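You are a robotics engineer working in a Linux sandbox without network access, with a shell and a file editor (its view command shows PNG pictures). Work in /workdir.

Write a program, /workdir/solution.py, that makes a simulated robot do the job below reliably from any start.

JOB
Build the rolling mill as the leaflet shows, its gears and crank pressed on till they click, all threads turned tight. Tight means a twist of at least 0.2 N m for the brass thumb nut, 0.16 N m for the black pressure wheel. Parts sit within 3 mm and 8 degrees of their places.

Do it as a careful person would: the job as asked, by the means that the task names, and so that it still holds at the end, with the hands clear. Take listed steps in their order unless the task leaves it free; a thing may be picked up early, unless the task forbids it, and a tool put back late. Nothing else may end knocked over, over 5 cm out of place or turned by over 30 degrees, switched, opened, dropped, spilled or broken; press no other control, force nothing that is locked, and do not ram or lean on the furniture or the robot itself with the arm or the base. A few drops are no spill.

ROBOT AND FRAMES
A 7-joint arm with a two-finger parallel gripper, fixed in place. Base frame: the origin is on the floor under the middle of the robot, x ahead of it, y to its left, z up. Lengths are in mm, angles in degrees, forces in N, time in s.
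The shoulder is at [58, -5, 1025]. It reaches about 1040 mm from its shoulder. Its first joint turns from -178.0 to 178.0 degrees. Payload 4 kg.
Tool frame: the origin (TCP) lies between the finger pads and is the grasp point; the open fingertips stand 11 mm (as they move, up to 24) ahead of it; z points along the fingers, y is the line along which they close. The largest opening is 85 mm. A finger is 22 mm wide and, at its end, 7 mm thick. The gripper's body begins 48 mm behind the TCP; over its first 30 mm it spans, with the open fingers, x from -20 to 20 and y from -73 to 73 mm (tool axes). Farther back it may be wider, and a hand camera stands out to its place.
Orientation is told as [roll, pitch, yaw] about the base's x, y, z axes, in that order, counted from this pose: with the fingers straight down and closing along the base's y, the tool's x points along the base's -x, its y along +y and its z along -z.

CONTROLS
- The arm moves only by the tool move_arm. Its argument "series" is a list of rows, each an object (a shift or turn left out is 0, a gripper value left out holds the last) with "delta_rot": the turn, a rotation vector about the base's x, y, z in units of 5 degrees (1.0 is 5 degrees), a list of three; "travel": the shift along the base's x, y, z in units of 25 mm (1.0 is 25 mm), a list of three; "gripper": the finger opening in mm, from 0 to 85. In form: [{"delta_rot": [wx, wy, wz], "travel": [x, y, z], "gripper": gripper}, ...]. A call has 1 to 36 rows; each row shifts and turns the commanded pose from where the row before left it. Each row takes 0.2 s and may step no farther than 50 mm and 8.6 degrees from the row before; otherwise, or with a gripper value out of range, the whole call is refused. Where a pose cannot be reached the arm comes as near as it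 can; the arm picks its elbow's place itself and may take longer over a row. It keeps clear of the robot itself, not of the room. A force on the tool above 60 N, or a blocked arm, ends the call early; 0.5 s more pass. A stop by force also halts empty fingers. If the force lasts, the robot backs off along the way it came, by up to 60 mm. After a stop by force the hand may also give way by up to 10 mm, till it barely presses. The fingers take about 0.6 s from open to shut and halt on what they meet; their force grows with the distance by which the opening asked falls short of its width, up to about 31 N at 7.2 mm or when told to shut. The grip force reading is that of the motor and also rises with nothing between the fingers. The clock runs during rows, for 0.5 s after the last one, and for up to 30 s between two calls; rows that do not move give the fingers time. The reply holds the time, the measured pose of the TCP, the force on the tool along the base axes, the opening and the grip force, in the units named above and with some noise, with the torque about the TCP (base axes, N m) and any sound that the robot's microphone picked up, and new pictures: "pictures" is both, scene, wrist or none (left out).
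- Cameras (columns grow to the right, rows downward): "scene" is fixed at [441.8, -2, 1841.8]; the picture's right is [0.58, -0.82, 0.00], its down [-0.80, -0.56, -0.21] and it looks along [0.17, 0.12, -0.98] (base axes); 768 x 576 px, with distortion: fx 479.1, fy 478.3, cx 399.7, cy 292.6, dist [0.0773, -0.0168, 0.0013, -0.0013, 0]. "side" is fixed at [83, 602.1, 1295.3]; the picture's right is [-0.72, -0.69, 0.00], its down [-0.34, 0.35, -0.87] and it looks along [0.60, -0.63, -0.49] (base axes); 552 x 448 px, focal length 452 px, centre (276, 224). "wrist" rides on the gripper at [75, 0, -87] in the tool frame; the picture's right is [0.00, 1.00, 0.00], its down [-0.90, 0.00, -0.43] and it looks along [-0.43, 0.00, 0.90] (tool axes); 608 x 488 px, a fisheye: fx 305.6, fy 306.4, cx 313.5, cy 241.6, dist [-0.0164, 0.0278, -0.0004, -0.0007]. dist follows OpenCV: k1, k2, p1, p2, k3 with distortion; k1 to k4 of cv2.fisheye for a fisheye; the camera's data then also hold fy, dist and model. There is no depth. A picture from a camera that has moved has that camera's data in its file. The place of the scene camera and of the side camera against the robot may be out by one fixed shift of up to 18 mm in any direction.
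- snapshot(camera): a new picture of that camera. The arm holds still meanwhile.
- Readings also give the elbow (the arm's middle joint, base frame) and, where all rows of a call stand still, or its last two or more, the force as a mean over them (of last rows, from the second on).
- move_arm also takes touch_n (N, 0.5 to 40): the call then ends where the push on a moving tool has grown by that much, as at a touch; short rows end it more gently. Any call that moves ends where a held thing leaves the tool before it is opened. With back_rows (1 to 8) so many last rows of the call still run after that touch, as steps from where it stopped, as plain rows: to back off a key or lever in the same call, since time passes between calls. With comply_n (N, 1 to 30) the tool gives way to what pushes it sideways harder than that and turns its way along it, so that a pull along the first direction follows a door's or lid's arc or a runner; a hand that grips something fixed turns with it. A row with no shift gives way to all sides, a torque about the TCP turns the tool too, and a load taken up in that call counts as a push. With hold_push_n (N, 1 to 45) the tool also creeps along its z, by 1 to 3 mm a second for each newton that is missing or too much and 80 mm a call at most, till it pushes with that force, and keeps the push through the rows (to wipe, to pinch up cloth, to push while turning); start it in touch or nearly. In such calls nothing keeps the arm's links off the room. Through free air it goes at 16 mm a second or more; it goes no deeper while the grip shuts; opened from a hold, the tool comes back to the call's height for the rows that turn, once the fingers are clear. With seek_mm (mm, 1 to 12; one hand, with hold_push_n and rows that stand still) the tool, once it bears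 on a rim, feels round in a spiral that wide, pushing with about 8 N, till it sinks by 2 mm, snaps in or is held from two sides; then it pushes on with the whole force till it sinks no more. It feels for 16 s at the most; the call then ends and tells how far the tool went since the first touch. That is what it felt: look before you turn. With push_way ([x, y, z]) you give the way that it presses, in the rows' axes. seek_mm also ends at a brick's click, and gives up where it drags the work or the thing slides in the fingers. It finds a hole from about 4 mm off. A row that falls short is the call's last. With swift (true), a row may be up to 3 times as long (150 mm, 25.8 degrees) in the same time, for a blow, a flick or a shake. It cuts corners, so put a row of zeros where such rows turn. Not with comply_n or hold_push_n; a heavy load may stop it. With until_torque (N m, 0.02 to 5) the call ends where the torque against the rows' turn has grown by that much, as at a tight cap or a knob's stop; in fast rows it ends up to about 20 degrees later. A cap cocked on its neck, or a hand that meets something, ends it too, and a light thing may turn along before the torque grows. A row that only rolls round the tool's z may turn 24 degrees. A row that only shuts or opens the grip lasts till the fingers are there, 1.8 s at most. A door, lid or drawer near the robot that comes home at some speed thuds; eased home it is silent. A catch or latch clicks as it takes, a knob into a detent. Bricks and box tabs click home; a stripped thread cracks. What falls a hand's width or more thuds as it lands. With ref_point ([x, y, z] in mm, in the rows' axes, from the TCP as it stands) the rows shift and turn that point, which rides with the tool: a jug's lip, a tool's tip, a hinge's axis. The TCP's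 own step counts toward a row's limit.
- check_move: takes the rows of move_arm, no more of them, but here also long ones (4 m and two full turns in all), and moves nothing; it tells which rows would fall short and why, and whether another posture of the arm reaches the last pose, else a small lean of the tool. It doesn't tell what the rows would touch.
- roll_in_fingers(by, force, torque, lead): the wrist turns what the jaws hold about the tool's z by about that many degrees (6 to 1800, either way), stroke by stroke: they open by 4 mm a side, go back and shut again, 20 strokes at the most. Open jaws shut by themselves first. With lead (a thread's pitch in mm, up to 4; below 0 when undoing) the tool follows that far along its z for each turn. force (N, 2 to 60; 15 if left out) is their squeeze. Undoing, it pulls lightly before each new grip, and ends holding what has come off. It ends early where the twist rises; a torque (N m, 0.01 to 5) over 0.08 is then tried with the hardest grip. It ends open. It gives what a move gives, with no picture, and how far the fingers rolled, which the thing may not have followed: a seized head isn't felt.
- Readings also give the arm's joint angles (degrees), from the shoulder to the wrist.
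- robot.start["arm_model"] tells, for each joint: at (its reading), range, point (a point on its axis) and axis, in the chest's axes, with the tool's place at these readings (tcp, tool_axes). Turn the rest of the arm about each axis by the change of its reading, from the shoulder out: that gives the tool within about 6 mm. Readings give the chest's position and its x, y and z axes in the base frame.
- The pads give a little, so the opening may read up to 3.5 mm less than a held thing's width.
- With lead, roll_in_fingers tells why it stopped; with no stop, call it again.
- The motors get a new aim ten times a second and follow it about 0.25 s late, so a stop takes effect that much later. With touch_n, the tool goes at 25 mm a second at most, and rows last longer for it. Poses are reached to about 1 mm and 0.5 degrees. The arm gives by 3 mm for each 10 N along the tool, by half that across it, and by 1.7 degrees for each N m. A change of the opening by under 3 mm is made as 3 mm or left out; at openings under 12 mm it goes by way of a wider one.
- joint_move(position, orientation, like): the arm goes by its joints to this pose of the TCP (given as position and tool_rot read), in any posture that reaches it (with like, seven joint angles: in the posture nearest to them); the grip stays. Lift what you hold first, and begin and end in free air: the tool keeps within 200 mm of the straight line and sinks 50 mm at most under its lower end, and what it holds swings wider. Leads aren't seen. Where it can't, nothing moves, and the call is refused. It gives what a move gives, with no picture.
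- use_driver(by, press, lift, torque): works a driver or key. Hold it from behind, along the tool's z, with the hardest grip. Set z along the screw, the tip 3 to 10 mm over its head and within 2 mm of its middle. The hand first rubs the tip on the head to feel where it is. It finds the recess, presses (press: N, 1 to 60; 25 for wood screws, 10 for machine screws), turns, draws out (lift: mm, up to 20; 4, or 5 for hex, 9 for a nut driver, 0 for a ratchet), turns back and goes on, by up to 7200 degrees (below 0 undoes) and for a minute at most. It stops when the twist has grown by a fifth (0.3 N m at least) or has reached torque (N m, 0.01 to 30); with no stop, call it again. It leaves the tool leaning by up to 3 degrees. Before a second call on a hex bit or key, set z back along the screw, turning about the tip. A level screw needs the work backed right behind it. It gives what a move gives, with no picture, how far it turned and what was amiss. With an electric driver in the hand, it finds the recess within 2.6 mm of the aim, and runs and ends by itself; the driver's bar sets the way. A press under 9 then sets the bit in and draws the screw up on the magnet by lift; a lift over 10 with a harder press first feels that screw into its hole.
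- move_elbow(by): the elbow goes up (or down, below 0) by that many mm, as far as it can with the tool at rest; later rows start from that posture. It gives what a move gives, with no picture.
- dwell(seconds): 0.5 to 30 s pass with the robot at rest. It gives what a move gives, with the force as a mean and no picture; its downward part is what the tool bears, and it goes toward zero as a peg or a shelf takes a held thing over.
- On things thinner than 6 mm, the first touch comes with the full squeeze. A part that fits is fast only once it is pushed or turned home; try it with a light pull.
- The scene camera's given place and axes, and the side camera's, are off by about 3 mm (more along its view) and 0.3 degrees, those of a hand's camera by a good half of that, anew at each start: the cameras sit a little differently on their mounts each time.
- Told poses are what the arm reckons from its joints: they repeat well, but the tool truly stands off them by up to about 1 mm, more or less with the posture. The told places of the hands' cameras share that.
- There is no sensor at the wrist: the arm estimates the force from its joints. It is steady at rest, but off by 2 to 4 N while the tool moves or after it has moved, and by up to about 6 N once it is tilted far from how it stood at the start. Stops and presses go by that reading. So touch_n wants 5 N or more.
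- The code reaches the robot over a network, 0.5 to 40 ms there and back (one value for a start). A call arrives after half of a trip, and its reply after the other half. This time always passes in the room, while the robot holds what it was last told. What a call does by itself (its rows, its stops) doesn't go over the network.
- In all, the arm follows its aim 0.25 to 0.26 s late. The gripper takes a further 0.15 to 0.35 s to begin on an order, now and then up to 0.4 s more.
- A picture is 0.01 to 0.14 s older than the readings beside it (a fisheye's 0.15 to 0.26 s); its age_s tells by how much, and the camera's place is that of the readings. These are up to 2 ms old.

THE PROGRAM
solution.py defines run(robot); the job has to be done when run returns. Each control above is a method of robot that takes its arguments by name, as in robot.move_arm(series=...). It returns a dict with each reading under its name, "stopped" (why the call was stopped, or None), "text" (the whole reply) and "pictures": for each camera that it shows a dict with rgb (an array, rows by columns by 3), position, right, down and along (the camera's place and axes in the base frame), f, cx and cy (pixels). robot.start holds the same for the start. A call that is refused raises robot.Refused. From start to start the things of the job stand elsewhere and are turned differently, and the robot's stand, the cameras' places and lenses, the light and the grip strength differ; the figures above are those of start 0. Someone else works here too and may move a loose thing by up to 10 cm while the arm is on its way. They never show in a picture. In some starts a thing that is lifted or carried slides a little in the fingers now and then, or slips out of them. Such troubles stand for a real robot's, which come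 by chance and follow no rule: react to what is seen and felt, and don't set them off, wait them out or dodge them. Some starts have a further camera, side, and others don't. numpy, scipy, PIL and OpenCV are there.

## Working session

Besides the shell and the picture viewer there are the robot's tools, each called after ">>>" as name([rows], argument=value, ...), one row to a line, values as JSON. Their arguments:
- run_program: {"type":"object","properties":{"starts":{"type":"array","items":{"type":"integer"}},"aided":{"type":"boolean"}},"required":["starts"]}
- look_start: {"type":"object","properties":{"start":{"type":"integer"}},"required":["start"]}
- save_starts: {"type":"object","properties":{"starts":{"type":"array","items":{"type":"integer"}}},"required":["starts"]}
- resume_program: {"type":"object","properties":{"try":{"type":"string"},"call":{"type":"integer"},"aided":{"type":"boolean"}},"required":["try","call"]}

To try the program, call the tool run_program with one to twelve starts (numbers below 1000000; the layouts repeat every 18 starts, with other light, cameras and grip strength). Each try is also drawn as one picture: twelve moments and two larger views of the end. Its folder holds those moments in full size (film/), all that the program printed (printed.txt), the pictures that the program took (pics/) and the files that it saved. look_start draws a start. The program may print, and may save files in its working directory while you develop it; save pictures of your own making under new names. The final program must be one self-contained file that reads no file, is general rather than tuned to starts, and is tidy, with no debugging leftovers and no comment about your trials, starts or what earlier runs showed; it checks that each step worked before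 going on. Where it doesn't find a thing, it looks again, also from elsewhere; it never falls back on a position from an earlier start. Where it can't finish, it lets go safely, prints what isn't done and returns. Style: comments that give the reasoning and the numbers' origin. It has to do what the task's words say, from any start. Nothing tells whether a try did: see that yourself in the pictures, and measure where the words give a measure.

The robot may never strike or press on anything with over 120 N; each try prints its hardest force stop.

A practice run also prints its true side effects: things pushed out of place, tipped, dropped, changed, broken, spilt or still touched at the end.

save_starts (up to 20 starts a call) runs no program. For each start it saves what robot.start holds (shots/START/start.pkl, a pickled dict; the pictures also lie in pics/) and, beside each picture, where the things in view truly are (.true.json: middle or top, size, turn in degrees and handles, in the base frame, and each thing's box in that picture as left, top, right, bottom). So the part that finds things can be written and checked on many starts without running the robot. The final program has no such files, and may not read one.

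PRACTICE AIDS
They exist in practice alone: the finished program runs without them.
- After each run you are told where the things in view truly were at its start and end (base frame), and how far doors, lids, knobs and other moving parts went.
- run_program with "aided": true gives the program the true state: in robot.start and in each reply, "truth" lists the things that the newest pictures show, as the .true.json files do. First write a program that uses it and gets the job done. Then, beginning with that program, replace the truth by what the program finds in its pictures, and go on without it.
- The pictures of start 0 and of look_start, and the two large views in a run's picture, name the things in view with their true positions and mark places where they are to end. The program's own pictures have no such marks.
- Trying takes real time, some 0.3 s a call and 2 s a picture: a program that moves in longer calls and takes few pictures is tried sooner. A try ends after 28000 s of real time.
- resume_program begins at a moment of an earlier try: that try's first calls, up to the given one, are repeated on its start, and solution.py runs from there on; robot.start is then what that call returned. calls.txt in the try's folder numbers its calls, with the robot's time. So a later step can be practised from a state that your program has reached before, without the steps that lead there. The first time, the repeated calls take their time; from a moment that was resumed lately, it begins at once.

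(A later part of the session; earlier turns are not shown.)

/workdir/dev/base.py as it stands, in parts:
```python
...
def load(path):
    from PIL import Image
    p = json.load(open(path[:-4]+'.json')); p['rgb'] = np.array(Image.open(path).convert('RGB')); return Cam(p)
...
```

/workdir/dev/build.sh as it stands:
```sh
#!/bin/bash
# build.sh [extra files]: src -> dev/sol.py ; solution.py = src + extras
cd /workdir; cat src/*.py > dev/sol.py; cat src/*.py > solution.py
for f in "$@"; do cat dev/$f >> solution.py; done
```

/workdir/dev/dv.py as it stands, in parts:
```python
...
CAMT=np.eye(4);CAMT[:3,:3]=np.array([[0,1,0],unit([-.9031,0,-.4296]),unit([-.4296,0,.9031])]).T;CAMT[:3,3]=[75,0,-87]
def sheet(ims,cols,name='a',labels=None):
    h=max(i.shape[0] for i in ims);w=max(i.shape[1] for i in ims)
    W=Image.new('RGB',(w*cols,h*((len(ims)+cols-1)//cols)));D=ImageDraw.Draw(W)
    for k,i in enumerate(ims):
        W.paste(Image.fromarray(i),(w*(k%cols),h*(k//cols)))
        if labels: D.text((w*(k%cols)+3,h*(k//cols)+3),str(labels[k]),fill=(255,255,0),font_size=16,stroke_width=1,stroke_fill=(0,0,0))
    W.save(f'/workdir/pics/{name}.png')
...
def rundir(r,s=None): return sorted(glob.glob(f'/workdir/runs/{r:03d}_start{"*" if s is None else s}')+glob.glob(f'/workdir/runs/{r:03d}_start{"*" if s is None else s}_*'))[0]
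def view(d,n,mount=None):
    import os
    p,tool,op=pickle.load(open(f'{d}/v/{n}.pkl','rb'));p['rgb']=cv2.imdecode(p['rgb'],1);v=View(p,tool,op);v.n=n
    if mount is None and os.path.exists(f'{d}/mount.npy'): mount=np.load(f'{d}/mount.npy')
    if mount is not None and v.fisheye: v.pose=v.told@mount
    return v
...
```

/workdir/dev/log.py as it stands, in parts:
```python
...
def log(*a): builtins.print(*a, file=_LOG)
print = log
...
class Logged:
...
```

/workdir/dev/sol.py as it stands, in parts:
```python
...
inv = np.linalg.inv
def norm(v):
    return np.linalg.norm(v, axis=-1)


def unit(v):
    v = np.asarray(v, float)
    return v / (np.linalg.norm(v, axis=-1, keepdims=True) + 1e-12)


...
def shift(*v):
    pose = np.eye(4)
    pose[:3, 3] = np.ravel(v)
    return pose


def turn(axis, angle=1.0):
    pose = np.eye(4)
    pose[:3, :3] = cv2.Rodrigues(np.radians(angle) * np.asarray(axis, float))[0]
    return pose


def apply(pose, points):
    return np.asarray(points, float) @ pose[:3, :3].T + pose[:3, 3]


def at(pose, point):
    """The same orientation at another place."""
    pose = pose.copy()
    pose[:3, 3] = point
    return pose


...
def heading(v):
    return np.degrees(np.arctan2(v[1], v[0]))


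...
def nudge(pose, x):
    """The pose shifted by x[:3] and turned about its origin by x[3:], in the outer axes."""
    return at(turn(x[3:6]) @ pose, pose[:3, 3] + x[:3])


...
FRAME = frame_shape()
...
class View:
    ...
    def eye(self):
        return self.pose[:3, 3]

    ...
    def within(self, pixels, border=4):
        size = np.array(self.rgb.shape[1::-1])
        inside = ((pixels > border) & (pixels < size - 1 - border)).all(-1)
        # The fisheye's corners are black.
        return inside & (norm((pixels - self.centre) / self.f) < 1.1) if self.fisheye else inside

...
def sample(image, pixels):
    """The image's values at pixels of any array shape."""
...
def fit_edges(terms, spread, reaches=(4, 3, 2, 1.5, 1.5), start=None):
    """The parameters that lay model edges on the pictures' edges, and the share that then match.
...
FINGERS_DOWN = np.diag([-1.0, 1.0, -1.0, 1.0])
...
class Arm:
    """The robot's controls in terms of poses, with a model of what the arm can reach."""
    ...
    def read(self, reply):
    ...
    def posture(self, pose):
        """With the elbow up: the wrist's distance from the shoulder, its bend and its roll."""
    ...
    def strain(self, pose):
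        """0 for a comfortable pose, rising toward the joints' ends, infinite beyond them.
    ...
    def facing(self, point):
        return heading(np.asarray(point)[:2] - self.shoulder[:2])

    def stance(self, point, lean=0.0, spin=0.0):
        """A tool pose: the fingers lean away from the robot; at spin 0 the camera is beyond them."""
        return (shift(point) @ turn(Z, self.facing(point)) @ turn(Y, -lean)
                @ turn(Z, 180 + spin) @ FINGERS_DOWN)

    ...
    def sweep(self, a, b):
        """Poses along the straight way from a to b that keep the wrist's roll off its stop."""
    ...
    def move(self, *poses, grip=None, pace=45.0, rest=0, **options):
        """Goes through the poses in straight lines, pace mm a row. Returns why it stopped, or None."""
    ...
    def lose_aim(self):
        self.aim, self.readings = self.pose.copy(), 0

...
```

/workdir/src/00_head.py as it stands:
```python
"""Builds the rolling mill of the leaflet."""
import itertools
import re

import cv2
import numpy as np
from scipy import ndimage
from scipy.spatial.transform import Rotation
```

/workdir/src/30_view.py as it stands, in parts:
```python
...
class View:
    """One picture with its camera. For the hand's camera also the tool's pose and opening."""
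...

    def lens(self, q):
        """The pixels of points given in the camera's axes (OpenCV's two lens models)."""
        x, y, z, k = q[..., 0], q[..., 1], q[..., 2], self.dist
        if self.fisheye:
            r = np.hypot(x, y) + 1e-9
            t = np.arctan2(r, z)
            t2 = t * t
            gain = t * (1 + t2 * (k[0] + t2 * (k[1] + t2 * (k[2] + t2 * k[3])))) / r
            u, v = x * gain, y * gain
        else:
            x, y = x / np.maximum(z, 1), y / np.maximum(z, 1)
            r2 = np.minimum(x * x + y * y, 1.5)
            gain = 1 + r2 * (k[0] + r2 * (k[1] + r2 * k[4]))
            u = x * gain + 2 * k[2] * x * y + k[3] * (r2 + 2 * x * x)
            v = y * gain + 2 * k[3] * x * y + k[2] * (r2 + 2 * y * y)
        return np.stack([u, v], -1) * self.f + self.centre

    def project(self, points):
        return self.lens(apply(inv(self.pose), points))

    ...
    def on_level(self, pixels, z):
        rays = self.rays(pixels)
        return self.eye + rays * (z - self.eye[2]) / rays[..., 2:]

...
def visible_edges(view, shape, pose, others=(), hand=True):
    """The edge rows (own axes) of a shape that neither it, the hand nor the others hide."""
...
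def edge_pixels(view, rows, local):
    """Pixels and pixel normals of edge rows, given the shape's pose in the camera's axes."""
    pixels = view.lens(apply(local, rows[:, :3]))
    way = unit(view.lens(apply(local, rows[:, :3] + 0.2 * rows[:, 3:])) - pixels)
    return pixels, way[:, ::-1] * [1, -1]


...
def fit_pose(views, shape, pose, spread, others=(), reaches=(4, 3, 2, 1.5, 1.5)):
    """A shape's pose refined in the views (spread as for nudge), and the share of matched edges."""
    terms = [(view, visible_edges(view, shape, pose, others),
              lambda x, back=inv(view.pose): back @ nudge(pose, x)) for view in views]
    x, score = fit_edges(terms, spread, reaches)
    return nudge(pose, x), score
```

```bash
cd /workdir; python - <<'E'
import re
p='src/30_view.py';s=open(p).read()
s=s.replace('''    def lens(self, q):''','''    @functools.cached_property
    def edge_maps(self):
        """For eight directions, how clearly an edge runs across each within a pixel (0 to 1)."""
        gx, gy = (cv2.Sobel(self.image, cv2.CV_32F, *order) / 8 for order in ((1, 0), (0, 1)))
        slope = np.array([norm(gx * np.cos(t) + gy * np.sin(t)) for t in np.arange(8) * np.pi / 8])
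        clear = np.clip((slope - np.roll(slope, 4, 0) - 0.012) / 0.04, 0, 1).astype(np.float32)
        return np.array([cv2.GaussianBlur(cv2.dilate(m, np.ones((3, 3))), (0, 0), 0.7) for m in clear])

    def lens(self, q):''')
s+='''

def search(view, shape, poses, reach, others=()):
    """Each pose slid level by up to reach mm to where its edges match best; the best comes first."""
    found = []
    for pose in poses:
        rows = visible_edges(view, shape, pose, others)
        if len(rows) < 12:
            continue
        pixels, normals = edge_pixels(view, rows[::len(rows) // 200 + 1], inv(view.pose) @ pose)
        middle = apply(pose, shape.middle)
        most = int(reach * view.f[0] / norm(middle - view.eye)) + 1
        steps = np.arange(-most, most + 1, most // 14 + 1)
        way = np.round(np.arctan2(normals[:, 1], normals[:, 0]) * 8 / np.pi).astype(int) % 8
        column, row = np.round(pixels).astype(int).T[..., None, None]
        _, height, width = view.edge_maps.shape
        match = view.edge_maps[way[:, None, None], np.clip(row + steps[:, None], 0, height - 1),
                               np.clip(column + steps, 0, width - 1)].mean(0)
        best = steps[list(np.unravel_index(match.argmax(), match.shape))][::-1]
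        found.append((match.max(), shift(view.on_level(view.project(middle) + best, middle[2]) - middle) @ pose))
    return [pose for _, pose in sorted(found, key=lambda entry: -entry[0])]
'''
open(p,'w').write(s)
p='src/00_head.py';s=open(p).read();s=s.replace('import itertools','import functools\nimport itertools');open(p,'w').write(s)
E
cat > dev/e5.py <<'E'
def run(robot):
    robot=Logged(robot); a=Arm(robot)
    v=View(robot.start['pictures']['scene'])
    L=np.log(v.image)*2; green=(L[...,1]-np.maximum(L[...,0]+0.1,L[...,2]))>0.08
    green=cv2.morphologyEx(green.astype(np.uint8),cv2.MORPH_CLOSE,np.ones((3,3)))
    n,lab,st,cen=cv2.connectedComponentsWithStats(green);res=[]
    for k in np.argsort(-st[1:,4])[:2]+1:
        c=v.on_level(cen[k],800)-50*Z
        res+=[fit_pose([v],FRAME,p,[10,10,10,0,0,5],reaches=(3,2,1.5)) for p in search(v,FRAME,[shift(c)@turn(Z,y) for y in range(0,180,10)],70)[:4]]
    F,sc=max(res,key=lambda r:r[1])
    if apply(inv(F),a.shoulder)[1]>0: F=F@turn(Z,180)
    log('F',F[:3,3],heading(F[:3,0]),sc); np.save('F.npy',F)
    def travel(p,h=1000):
        up=at(a.aim,[*a.aim[:2,3],max(h,a.aim[2,3])]); over=at(p,[*p[:2,3],max(h,p[2,3])])
        r=a.move(up,*a.sweep(up,over),p,rest=4,pictures='wrist')
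        w=View(a.reply['pictures']['wrist'],a.pose,a.opening); D=inv(a.pose)@w.told; log('cam',D[:3,3],D[:3,2],np.round(a.posture(p)),r)
    mid=F[:3,3]+unit((a.shoulder-F[:3,3])*[1,1,0])*110; mid[2]=1090
    p=a.stance(mid)
    # unwind the wrist first
    j7=a.reply['joint angles'][6]
    q=at(a.aim,[*a.aim[:2,3],1090]); 
    a.move(*[q@turn(Z,j7*k/6*.8) for k in range(7)])
    travel(p)
    if abs(a.reply['joint angles'][2])>25:
        a.read(robot.joint_move(position=p[:3,3].tolist(),orientation=Rotation.from_matrix((p@FINGERS_DOWN)[:3,:3]).as_euler('xyz',degrees=True).tolist(),like=[a.facing(mid),15,0,85,0,80,0])); a.lose_aim()
    def peek(t,lean,spin,dist,off=5):
        for k in range(12):
            p=a.stance(t,lean+5*k,spin); p=p@shift(-np.array([75,0,-87])-dist*np.array([-np.sin(np.radians(off)),0,np.cos(np.radians(off))]))
            if a.strain(p)<1 and p[2,3]>925: travel(p,930); return
        log('no',t)
    F[2,3]=740
    for l,s in ((0,0),(0,110),(0,-110),(45,0)): peek(apply(F,[0,0,80]),l,s,240,15)
    for u,w in ((-200,90),(-200,-110),(0,-130),(190,-110),(350,-110),(350,90),(190,90),(0,110)): peek(apply(F,[u,w,0]),10,0,350 if u<300 else 400)
E
cd dev; ./build.sh log.py e5.py; python -c "
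from dv import *
d=pickle.load(open('../shots/0/start.pkl','rb'));print(d['arm_model']['axis'][6],d['arm_model']['tool_axes'])"
```

```text
[0.0002, 0.001, 1.0] [[-1.0, -0.0008, 0.0002], [-0.0008, 1.0, -0.001], [-0.0002, -0.001, -1.0]]
```

```bash
cd /workdir/dev; sed -i 's|a.move(\*\[q@turn(Z,j7\*k/6\*.8) for k in range(7)\])|a.move(*[q@turn(Z,j7*k/6*.8) for k in range(7)])  # tool z is down|' e5.py; ./build.sh log.py e5.py
```

```text
(no output)
```

>>> run_program(starts=[0,1,2,3,4,5], aided=true)

```text
start 0: the program ran to its end; ended at 47 s after 13 calls; force stops 0; side effects: none; picture: runs/010_start0/film.png
truly, at the start (base frame, mm): 
truly, at the end (base frame, mm):

start 1: the program ran to its end; ended at 46 s after 13 calls; force stops 0; side effects: none; picture: runs/010_start1/film.png
truly, at the start (base frame, mm): 
truly, at the end (base frame, mm):

start 2: the program ran to its end; ended at 48 s after 14 calls; force stops 0; side effects: none; picture: runs/010_start2/film.png
truly, at the start (base frame, mm): 
truly, at the end (base frame, mm):

start 3: the program ran to its end; ended at 50 s after 14 calls; force stops 0; side effects: none; picture: runs/010_start3/film.png
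truly, at the start (base frame, mm): 
truly, at the end (base frame, mm):

start 4: the program ran to its end; ended at 50 s after 14 calls; force stops 0; side effects: none; picture: runs/010_start4/film.png
truly, at the start (base frame, mm): 
truly, at the end (base frame, mm):

start 5: the program ran to its end; ended at 47 s after 13 calls; force stops 0; side effects: none; picture: runs/010_start5/film.png
truly, at the start (base frame, mm): 
truly, at the end (base frame, mm):
```

```bash
cd /workdir; cat runs/010_start3/log.txt | cut -c1-190; grep -h "^no\|^F" runs/010*/log.txt; cd dev; python -c "
from dv import *
d=rundir(10,0);sheet([view(d,n).rgb for n in range(3,15)],4)"
```

```text
  view 1
F [578.87 231.25 757.27] -44.856518780577 0.7361671924591064
  #1 t6 move n19 p[458.1 -36.1 1090.5] F[1.4 -0.5 -0.1] T[-0.01 0.26 -0.07] o85.2 g0.2 j[62 86 -15 86 -46] 
  #2 t10 move n18 pictures=wrist p[478.4 185.6 1090.7] F[0.0 -0.2 -1.5] T[0.03 0.09 0.0] o85.2 g0.0 j[35 75 -12 87 11] 
  view 2
cam [ 75.54   0.41 -86.87] [-0.43 -0.    0.9 ] [592.  86.  -0.] None
  #3 t12 join position=[478.4 186.45 1090.0] orientation=[0.0 0.0 -155.97] like=[24.03 15.0 0.0 85.0 0.0 80.0 0.0] p[478.9 186.6 1090.3] F[-0.8 0.5 -1.5] T[-0.17 0.03 -0.21] o85.2 g0.1 j[4 7
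  #4 t14 move n10 pictures=wrist p[566.5 225.9 964.0] F[-0.5 0.5 -0.9] T[-0.12 -0.1 -0.06] o85.2 g0.0 j[4 70 -2 74 2] 
  view 3
cam [ 75.46   0.52 -87.2 ] [-0.43 -0.    0.9 ] [609.  74.  -0.] None
  #5 t19 move n20 pictures=wrist p[587.7 221.2 964.8] F[0.5 0.1 0.3] T[-0.07 0.07 -0.14] o85.2 g0.1 j[-23 64 15 77 102] 
  view 4
cam [ 74.67   0.53 -86.93] [-0.43  0.    0.9 ] [625.  76. 111.] None
  #6 t26 move n34 pictures=wrist p[576.2 244.0 964.8] F[0.2 1.0 -1.5] T[-0.14 -0.02 -0.05] o85.2 g0.1 j[27 66 -18 78 -99] 
  view 5
cam [ 75.28  -0.53 -87.37] [-0.43  0.    0.9 ] [ 625.   76. -111.] None
no [578.87 231.25 820.  ]
  #7 t32 move n24 pictures=wrist p[436.5 373.3 990.0] F[0.3 -0.1 -0.1] T[0.1 0.09 -0.03] o85.2 g0.1 j[-4 85 2 60 -1] 
  view 6
cam [ 75.36   0.3  -87.14] [-0.43 -0.    0.9 ] [548.  60.  -0.] None
  #8 t34 move n11 pictures=wrist p[294.7 232.1 989.2] F[-0.7 0.5 0.0] T[0.03 -0.09 -0.06] o85.2 g0.2 j[-6 118 0 51 1] 
  view 7
cam [ 75.4    0.58 -87.34] [-0.43 -0.    0.9 ] [387.  51.   0.] None
  #9 t37 move n10 pictures=wrist p[401.1 111.7 989.7] F[-0.6 0.7 -0.5] T[-0.17 -0.06 -0.06] o85.2 g0.0 j[7 115 0 51 1] 
  view 8
cam [ 75.76   0.29 -86.75] [-0.43 -0.    0.9 ] [408.  52.  -0.] None
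  #10 t40 move n10 pictures=wrist p[545.2 16.1 989.8] F[-0.2 -0.6 0.2] T[-0.01 -0.08 0.0] o85.2 g0.0 j[17 94 -8 57 7] 
  view 9
cam [ 75.51   0.03 -87.01] [-0.43 -0.    0.9 ] [510.  57.  -0.] None
  #11 t42 move n10 pictures=wrist p[654.7 -81.0 1039.8] F[-0.2 0.6 0.9] T[-0.16 0.04 -0.15] o85.2 g0.1 j[20 62 -12 75 8] 
  view 10
cam [ 75.96  -0.01 -87.23] [-0.43 -0.    0.9 ] [635.  75.  -0.] None
  #12 t45 move n10 pictures=wrist p[770.2 41.8 1030.2] F[-1.0 -0.0 0.5] T[-0.03 -0.17 -0.03] o85.2 g0.0 j[16 36 -13 81 5] 
  view 11
cam [ 75.78   0.32 -87.05] [-0.43 -0.    0.9 ] [702.  81.  -0.] None
  #13 t47 move n10 pictures=wrist p[689.1 142.2 989.7] F[-0.0 1.4 0.2] T[-0.18 0.12 -0.02] o85.2 g0.1 j[15 57 -11 73 6] 
  view 12
cam [ 75.67   0.51 -87.09] [-0.43 -0.    0.9 ] [651.  72.  -0.] None
  #14 t50 move n10 pictures=wrist p[576.2 268.2 990.2] F[1.1 1.4 -0.3] T[-0.26 0.23 -0.07] o85.2 g0.0 j[11 74 -7 64 5] 
  view 13
cam [ 75.67   0.18 -87.08] [-0.43 -0.    0.9 ] [594.  64.   0.] None
F [658.26  95.24 750.55] -44.613948187781496 0.6148043870925903
no [658.26  95.24 820.  ]
F [541.16 273.62 749.31] -44.966643739427404 0.7542212605476379
no [541.16 273.62 820.  ]
F [547.11 285.95 752.63] -44.940347477396806 0.6991168856620789
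no [547.11 285.95 820.  ]
F [578.87 231.25 757.27] -44.856518780577 0.7361671924591064
no [578.87 231.25 820.  ]
F [510.81 240.62 749.11] -44.77307371875725 0.7736038565635681
no [510.81 240.62 820.  ]
F [652.51 241.47 750.27] -44.863305825087316 0.6956368684768677
no [652.51 241.47 820.  ]Traceback (most recent call last):
  File "<string>", line 3, in <module>
    d=rundir(10,0);sheet([view(d,n).rgb for n in range(3,15)],4)
                          ~~~~^^^^^
  File "/workdir/dev/dv.py", line 70, in view
    p,tool,op=pickle.load(open(f'{d}/v/{n}.pkl','rb'));p['rgb']=cv2.imdecode(p['rgb'],1);v=View(p,tool,op);v.n=n
                          ~~~~^^^^^^^^^^^^^^^^^^^^^^^
FileNotFoundError: [Errno 2] No such file or directory: '/workdir/runs/010_start0/v/14.pkl'
```

View /workdir/pics/a.png

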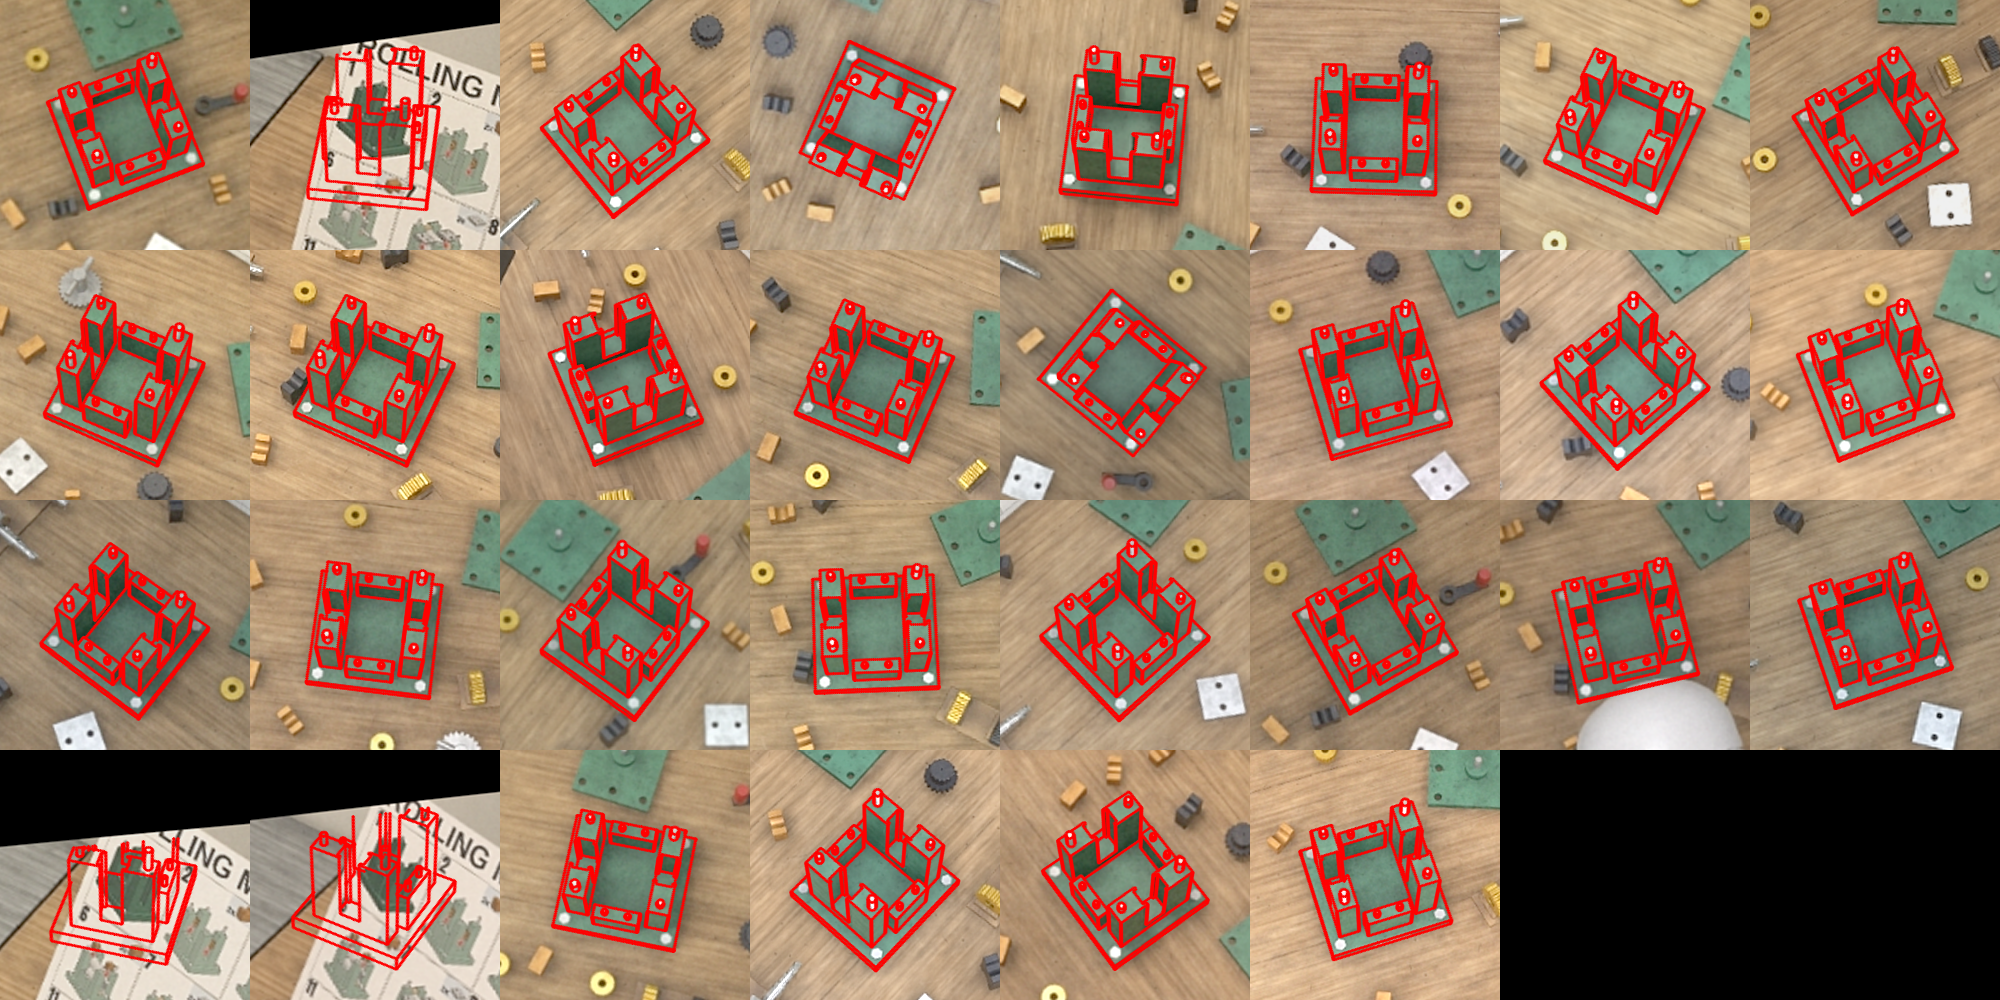

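>>> run_program(starts=[6,7,8,9,10,11,12,13,14,15,16,17], aided=true)

```text
start 6: the program ran to its end; ended at 46 s after 13 calls; force stops 0; side effects: none; picture: runs/011_start6/film.png
truly, at the start (base frame, mm): 
truly, at the end (base frame, mm):

start 7: the program ran to its end; ended at 46 s after 13 calls; force stops 0; side effects: none; picture: runs/011_start7/film.png
truly, at the start (base frame, mm): 
truly, at the end (base frame, mm):

start 8: the program ran to its end; ended at 46 s after 13 calls; force stops 0; side effects: none; picture: runs/011_start8/film.png
truly, at the start (base frame, mm): 
truly, at the end (base frame, mm):

start 9: the program ran to its end; ended at 47 s after 13 calls; force stops 0; side effects: none; picture: runs/011_start9/film.png
truly, at the start (base frame, mm): 
truly, at the end (base frame, mm):

start 10: the program ran to its end; ended at 46 s after 13 calls; force stops 0; side effects: none; picture: runs/011_start10/film.png
truly, at the start (base frame, mm): 
truly, at the end (base frame, mm):

start 11: the program ran to its end; ended at 46 s after 13 calls; force stops 0; side effects: none; picture: runs/011_start11/film.png
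truly, at the start (base frame, mm): 
truly, at the end (base frame, mm):

start 12: the program ran to its end; ended at 48 s after 13 calls; force stops 0; side effects: none; picture: runs/011_start12/film.png
truly, at the start (base frame, mm): 
truly, at the end (base frame, mm):

start 13: the program ran to its end; ended at 48 s after 14 calls; force stops 0; side effects: none; picture: runs/011_start13/film.png
truly, at the start (base frame, mm): 
truly, at the end (base frame, mm):

start 14: the program ran to its end; ended at 49 s after 14 calls; force stops 0; side effects: none; picture: runs/011_start14/film.png
truly, at the start (base frame, mm): 
truly, at the end (base frame, mm):

start 15: the program ran to its end; ended at 49 s after 14 calls; force stops 0; side effects: none; picture: runs/011_start15/film.png
truly, at the start (base frame, mm): 
truly, at the end (base frame, mm):

start 16: the program ran to its end; ended at 47 s after 13 calls; force stops 0; side effects: none; picture: runs/011_start16/film.png
truly, at the start (base frame, mm): 
truly, at the end (base frame, mm):

start 17: the program ran to its end; ended at 47 s after 13 calls; force stops 0; side effects: none; picture: runs/011_start17/film.png
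truly, at the start (base frame, mm): 
truly, at the end (base frame, mm):
```

```bash
cd /workdir; cd dev; python -c "
from dv import *
d=rundir(10,0);sheet([view(d,n).rgb for n in range(2,14)],4)"
```

```text
(no output)
```

View /workdir/pics/a.png

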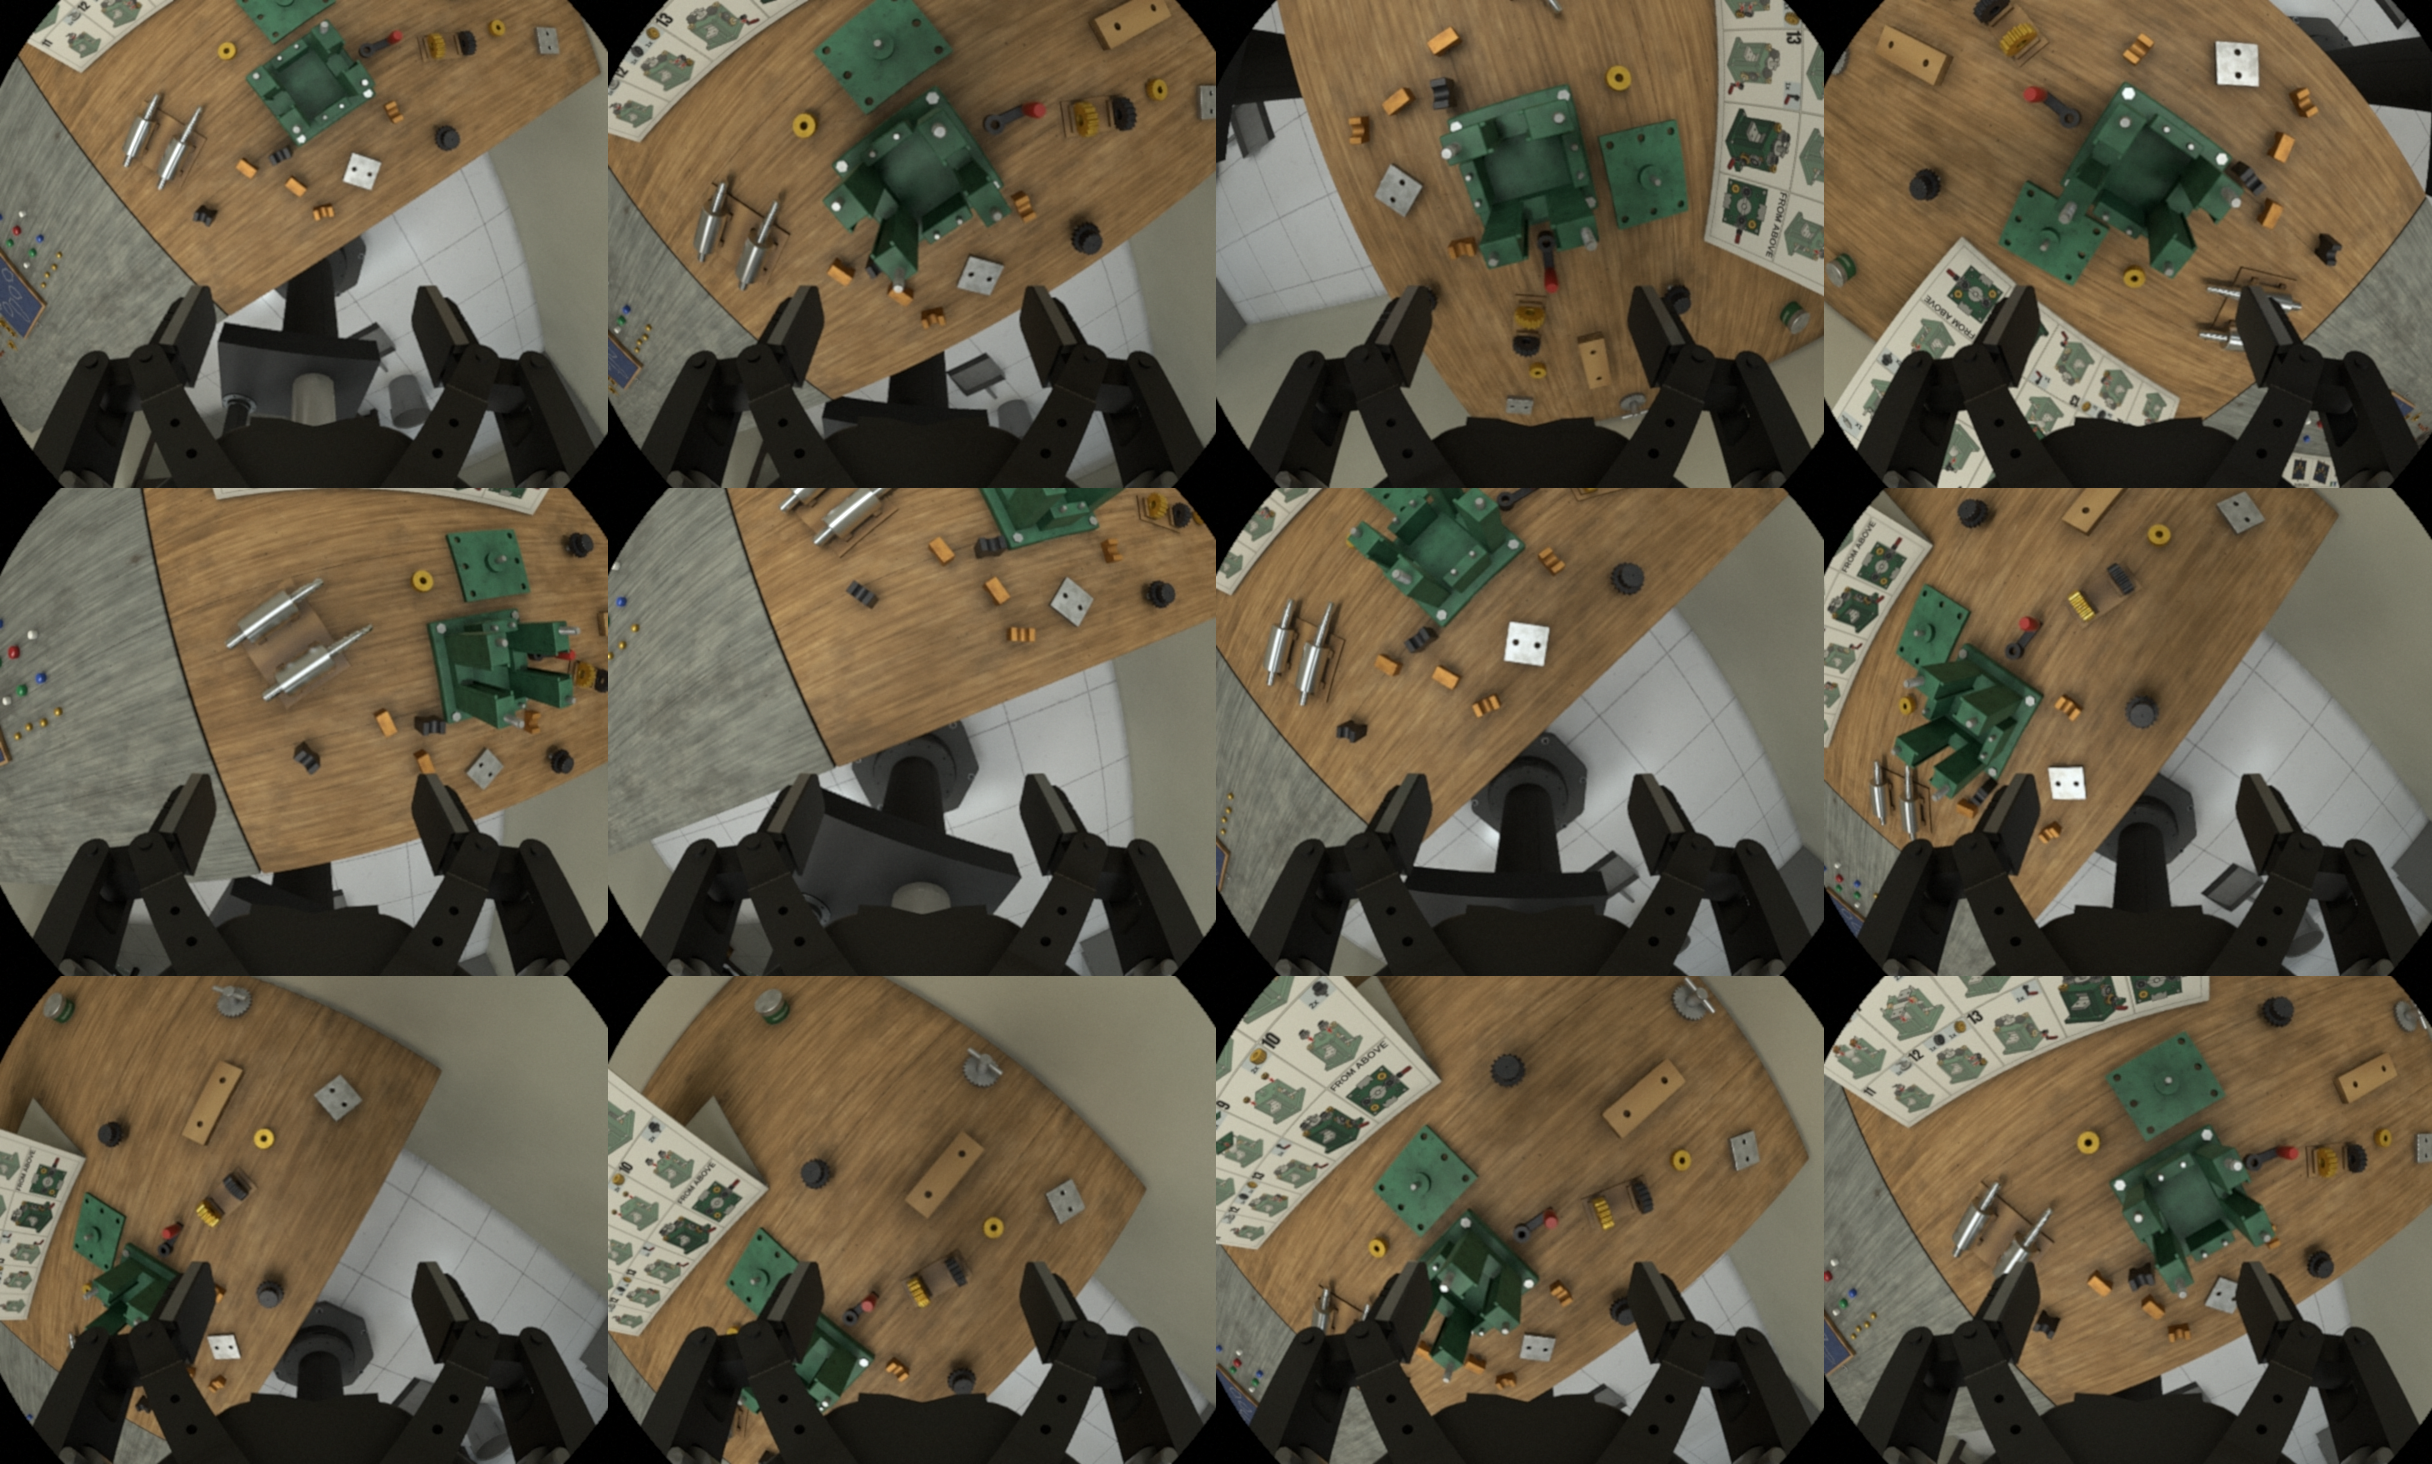

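```bash
cd /workdir/dev; cat >> dv.py <<'E'
def sdir(s): return rundir(10 if s<6 else 11,s)
E
cat > t.py <<'E'
from dv import *
import sys,time
for s in range(int(sys.argv[1]),18,2):
    d=sdir(s);vs=[view(d,n,np.eye(4)) for n in range(2,len(glob.glob(d+'/v/*'))+1)];F0=np.load(d+'/F.npy');t0=time.time()
    v=vs[0];F0=max((fit_pose([v],FRAME,p,[10,10,10,0,0,3],reaches=(5,4,3,2,1.5)) for p in search(v,FRAME,[shift(0,0,z)@F0 for z in range(-30,31,10)],30)[:2]),key=lambda r:r[1])[0]
    for hyp in (0,1):
        T=[v.told if hyp==0 else v.tool@CAMT for v in vs]
        for v,t in zip(vs,T): v.pose=t
        use=[(v,t,visible_edges(v,FRAME,F0)) for v,t in zip(vs,T)]
        x,sc=fit_edges([(v,r,lambda x,t=t: inv(t@nudge(np.eye(4),x[6:]))@nudge(F0,x[:6])) for v,t,r in use],[10,10,10,0,0,3,2,2,3,.3,.3,.3],(6,4,3,2,1.5,1.5))
        F=nudge(F0,x[:6]);M=nudge(np.eye(4),x[6:])
        for v,t in zip(vs,T): v.pose=t@M
        e=np.array([fit_pose([v],FRAME,F,[3,3,3,0,0,0],reaches=(2,1.5,1.5))[0][:3,3]-F[:3,3] for v in vs])
        print(s,hyp,F[:3,3],'%.2f'%heading(F[:3,0]),x[6:],'%.2f'%sc,e.std(0))
        if hyp==0: np.save(d+'/mount.npy',M);np.save(d+'/F2.npy',F)
E
export OMP_NUM_THREADS=1; (python t.py 0 > /tmp/a0 & python t.py 1 > /tmp/a1; wait); sort -n /tmp/a0 /tmp/a1
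```

```text
0 0 [652.29  96.4  739.46] -44.98 [ 0.03 -0.36 -1.3  -0.14  0.04  0.01] 0.68 [0.57 0.98 1.25]
0 1 [652.5   97.17 739.78] -44.96 [-0.05 -0.28 -1.94 -0.24  0.06 -0.04] 0.68 [0.64 0.96 1.25]
1 0 [546.83 273.56 740.6 ] -44.96 [1.17 0.36 0.89 0.09 0.01 0.  ] 0.75 [0.3  0.47 0.84]
1 1 [546.04 274.15 740.39] -44.95 [ 1.02  0.11  0.99  0.01  0.07 -0.04] 0.75 [0.39 0.53 0.8 ]
2 0 [547.29 273.86 740.12] -45.01 [ 1.07  1.87 -5.65 -0.11  0.08  0.12] 0.76 [0.29 0.38 0.76]
2 1 [546.54 273.71 739.27] -44.99 [ 1.4   1.54 -4.99 -0.16  0.05  0.1 ] 0.76 [0.34 0.35 0.79]
3 0 [581.54 239.11 739.16] -44.94 [-0.53  0.72  0.53  0.19  0.3  -0.11] 0.64 [0.63 0.85 1.01]
3 1 [581.16 238.62 738.39] -44.98 [-0.13  0.32  1.1   0.12  0.26 -0.2 ] 0.63 [0.67 0.89 1.12]
4 0 [512.07 239.06 740.94] -45.01 [ 0.2   1.23 -1.09 -0.37  0.07  0.03] 0.69 [0.56 0.55 1.06]
4 1 [511.25 238.77 740.56] -44.97 [ 0.56  1.17 -1.11 -0.41  0.02 -0.  ] 0.69 [0.57 0.55 1.12]
5 0 [652.8  237.73 739.98] -44.98 [ 1.15  2.33  1.37 -0.28  0.05 -0.25] 0.68 [0.39 0.6  0.92]
5 1 [652.49 238.68 740.64] -44.92 [ 0.63  2.66  0.34 -0.3   0.19 -0.17] 0.69 [0.35 0.53 0.86]
6 0 [545.55 273.59 739.23] -44.94 [-0.96  3.21  0.8   0.04  0.09  0.02] 0.74 [0.35 0.57 0.83]
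6 1 [545.77 274.04 738.23] -44.93 [-1.19  2.39  1.65 -0.04  0.14 -0.04] 0.74 [0.38 0.54 0.82]
7 0 [ 206.96 -529.89  738.09] 179.95 [ 0.37  0.79  0.82 -0.02  0.01  0.25] 0.71 [1.18 0.35 1.04]
7 1 [ 206.53 -529.13  738.05] 179.94 [ 0.58  0.8   0.68 -0.05 -0.01  0.21] 0.71 [1.15 0.32 1.01]
8 0 [547.02 273.25 738.83] -45.07 [ 1.54 -1.12  0.91 -0.2   0.14 -0.25] 0.69 [0.51 0.71 0.84]
8 1 [546.18 272.97 740.35] -45.13 [ 1.68  0.11 -0.62 -0.13  0.06 -0.18] 0.69 [0.54 0.71 0.91]
9 0 [616.99 133.13 739.12] -44.98 [ 1.66  0.52 -2.53 -0.15  0.05 -0.06] 0.64 [0.61 0.95 1.25]
9 1 [616.91 132.42 739.45] -44.97 [ 1.39  0.56 -2.85 -0.22  0.12 -0.13] 0.63 [0.67 1.05 1.31]
10 0 [511.31 310.19 740.01] -44.99 [-0.29 -0.17 -0.51  0.16  0.11 -0.12] 0.68 [0.6  0.57 1.01]
10 1 [511.13 309.83 739.97] -44.95 [-0.62 -0.45 -0.71  0.06  0.14 -0.1 ] 0.68 [0.51 0.63 0.94]
11 0 [617.12 274.82 738.46] -44.99 [-0.51 -1.57  1.03  0.03  0.14 -0.1 ] 0.67 [0.36 0.45 0.88]
11 1 [617.49 274.43 737.84] -44.98 [-0.49 -2.31  1.15 -0.15  0.14 -0.1 ] 0.67 [0.34 0.4  0.72]
12 0 [579.58  57.28 739.51] -90.00 [ 0.7  -0.26 -0.69  0.08  0.22  0.09] 0.74 [0.3  0.6  0.87]
12 1 [580.15  56.83 739.43] -90.05 [ 0.93 -0.32 -0.86 -0.    0.19  0.05] 0.74 [0.24 0.6  0.8 ]
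13 0 [547.28 203.98 739.61] -45.03 [-0.84  1.58  3.49 -0.13  0.17  0.11] 0.68 [0.7  0.58 0.99]
13 1 [546.74 203.26 740.39] -45.01 [-0.57  1.77  2.54 -0.17  0.08  0.1 ] 0.68 [0.6  0.54 0.92]
14 0 [546.   203.86 739.33] -45.00 [ 1.48 -0.01  0.2  -0.17 -0.14 -0.07] 0.67 [0.97 0.81 1.18]
14 1 [546.05 203.52 739.67] -45.00 [ 1.08  0.46 -0.2  -0.17 -0.05 -0.06] 0.67 [0.99 0.81 1.16]
15 0 [440.11 380.58 740.58] -44.94 [ 1.03 -0.74 -3.29 -0.05  0.21  0.07] 0.71 [0.56 0.73 0.98]
15 1 [440.16 380.08 739.36] -44.98 [ 0.91 -0.89 -2.39 -0.04  0.26  0.06] 0.71 [0.57 0.67 0.93]
16 0 [680.33 156.39 739.69] -90.03 [ 0.65  1.21 -1.1  -0.02 -0.02  0.07] 0.77 [0.22 0.54 0.76]
16 1 [680.04 156.69 738.88] -90.03 [ 0.28  0.76 -0.51 -0.08  0.09  0.03] 0.77 [0.26 0.59 0.81]
17 0 [653.01 237.68 739.78] -45.07 [ 0.1   0.36  1.5  -0.02 -0.18  0.14] 0.73 [0.32 0.49 0.79]
17 1 [652.8  238.27 739.4 ] -45.06 [ 0.36  0.04  1.68 -0.09 -0.21  0.09] 0.72 [0.43 0.49 0.8 ]
```

```bash
cd /workdir/dev; cat > t.py <<'E'
from dv import *
ims=[]
for s in (0,3,9,13):
    d=sdir(s);F=np.load(d+'/F2.npy');v=view(d,8)
    L=2*np.log(v.image)
    g=np.stack(np.meshgrid(np.arange(-300,450,10),np.arange(-200,130,10),[0]),-1).reshape(-1,3);px=v.project(apply(F,g));px=px[v.within(px)]
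    w=np.median(sample(L,px),0);print(s,w,w[0]-w[1],w[1]-w[2]);D=(L-w)[:330]
    f=lambda a:np.repeat(np.clip(128+a,0,255).astype(np.uint8)[...,None],3,2)
    ims+=[v.rgb[:330],f(D[...,1]*100),f((D[...,0]-D[...,1])*400),f((D[...,1]-D[...,2])*250)]
sheet(ims,4)
E
python t.py
```

```text
0 [ 0.08 -0.12 -0.48] 0.19719815 0.35827273
3 [ 0.08 -0.14 -0.45] 0.22269806 0.31233218
9 [ 0.05 -0.19 -0.59] 0.24117456 0.40161368
13 [-0.04 -0.2  -0.41] 0.15958686 0.2166367
```

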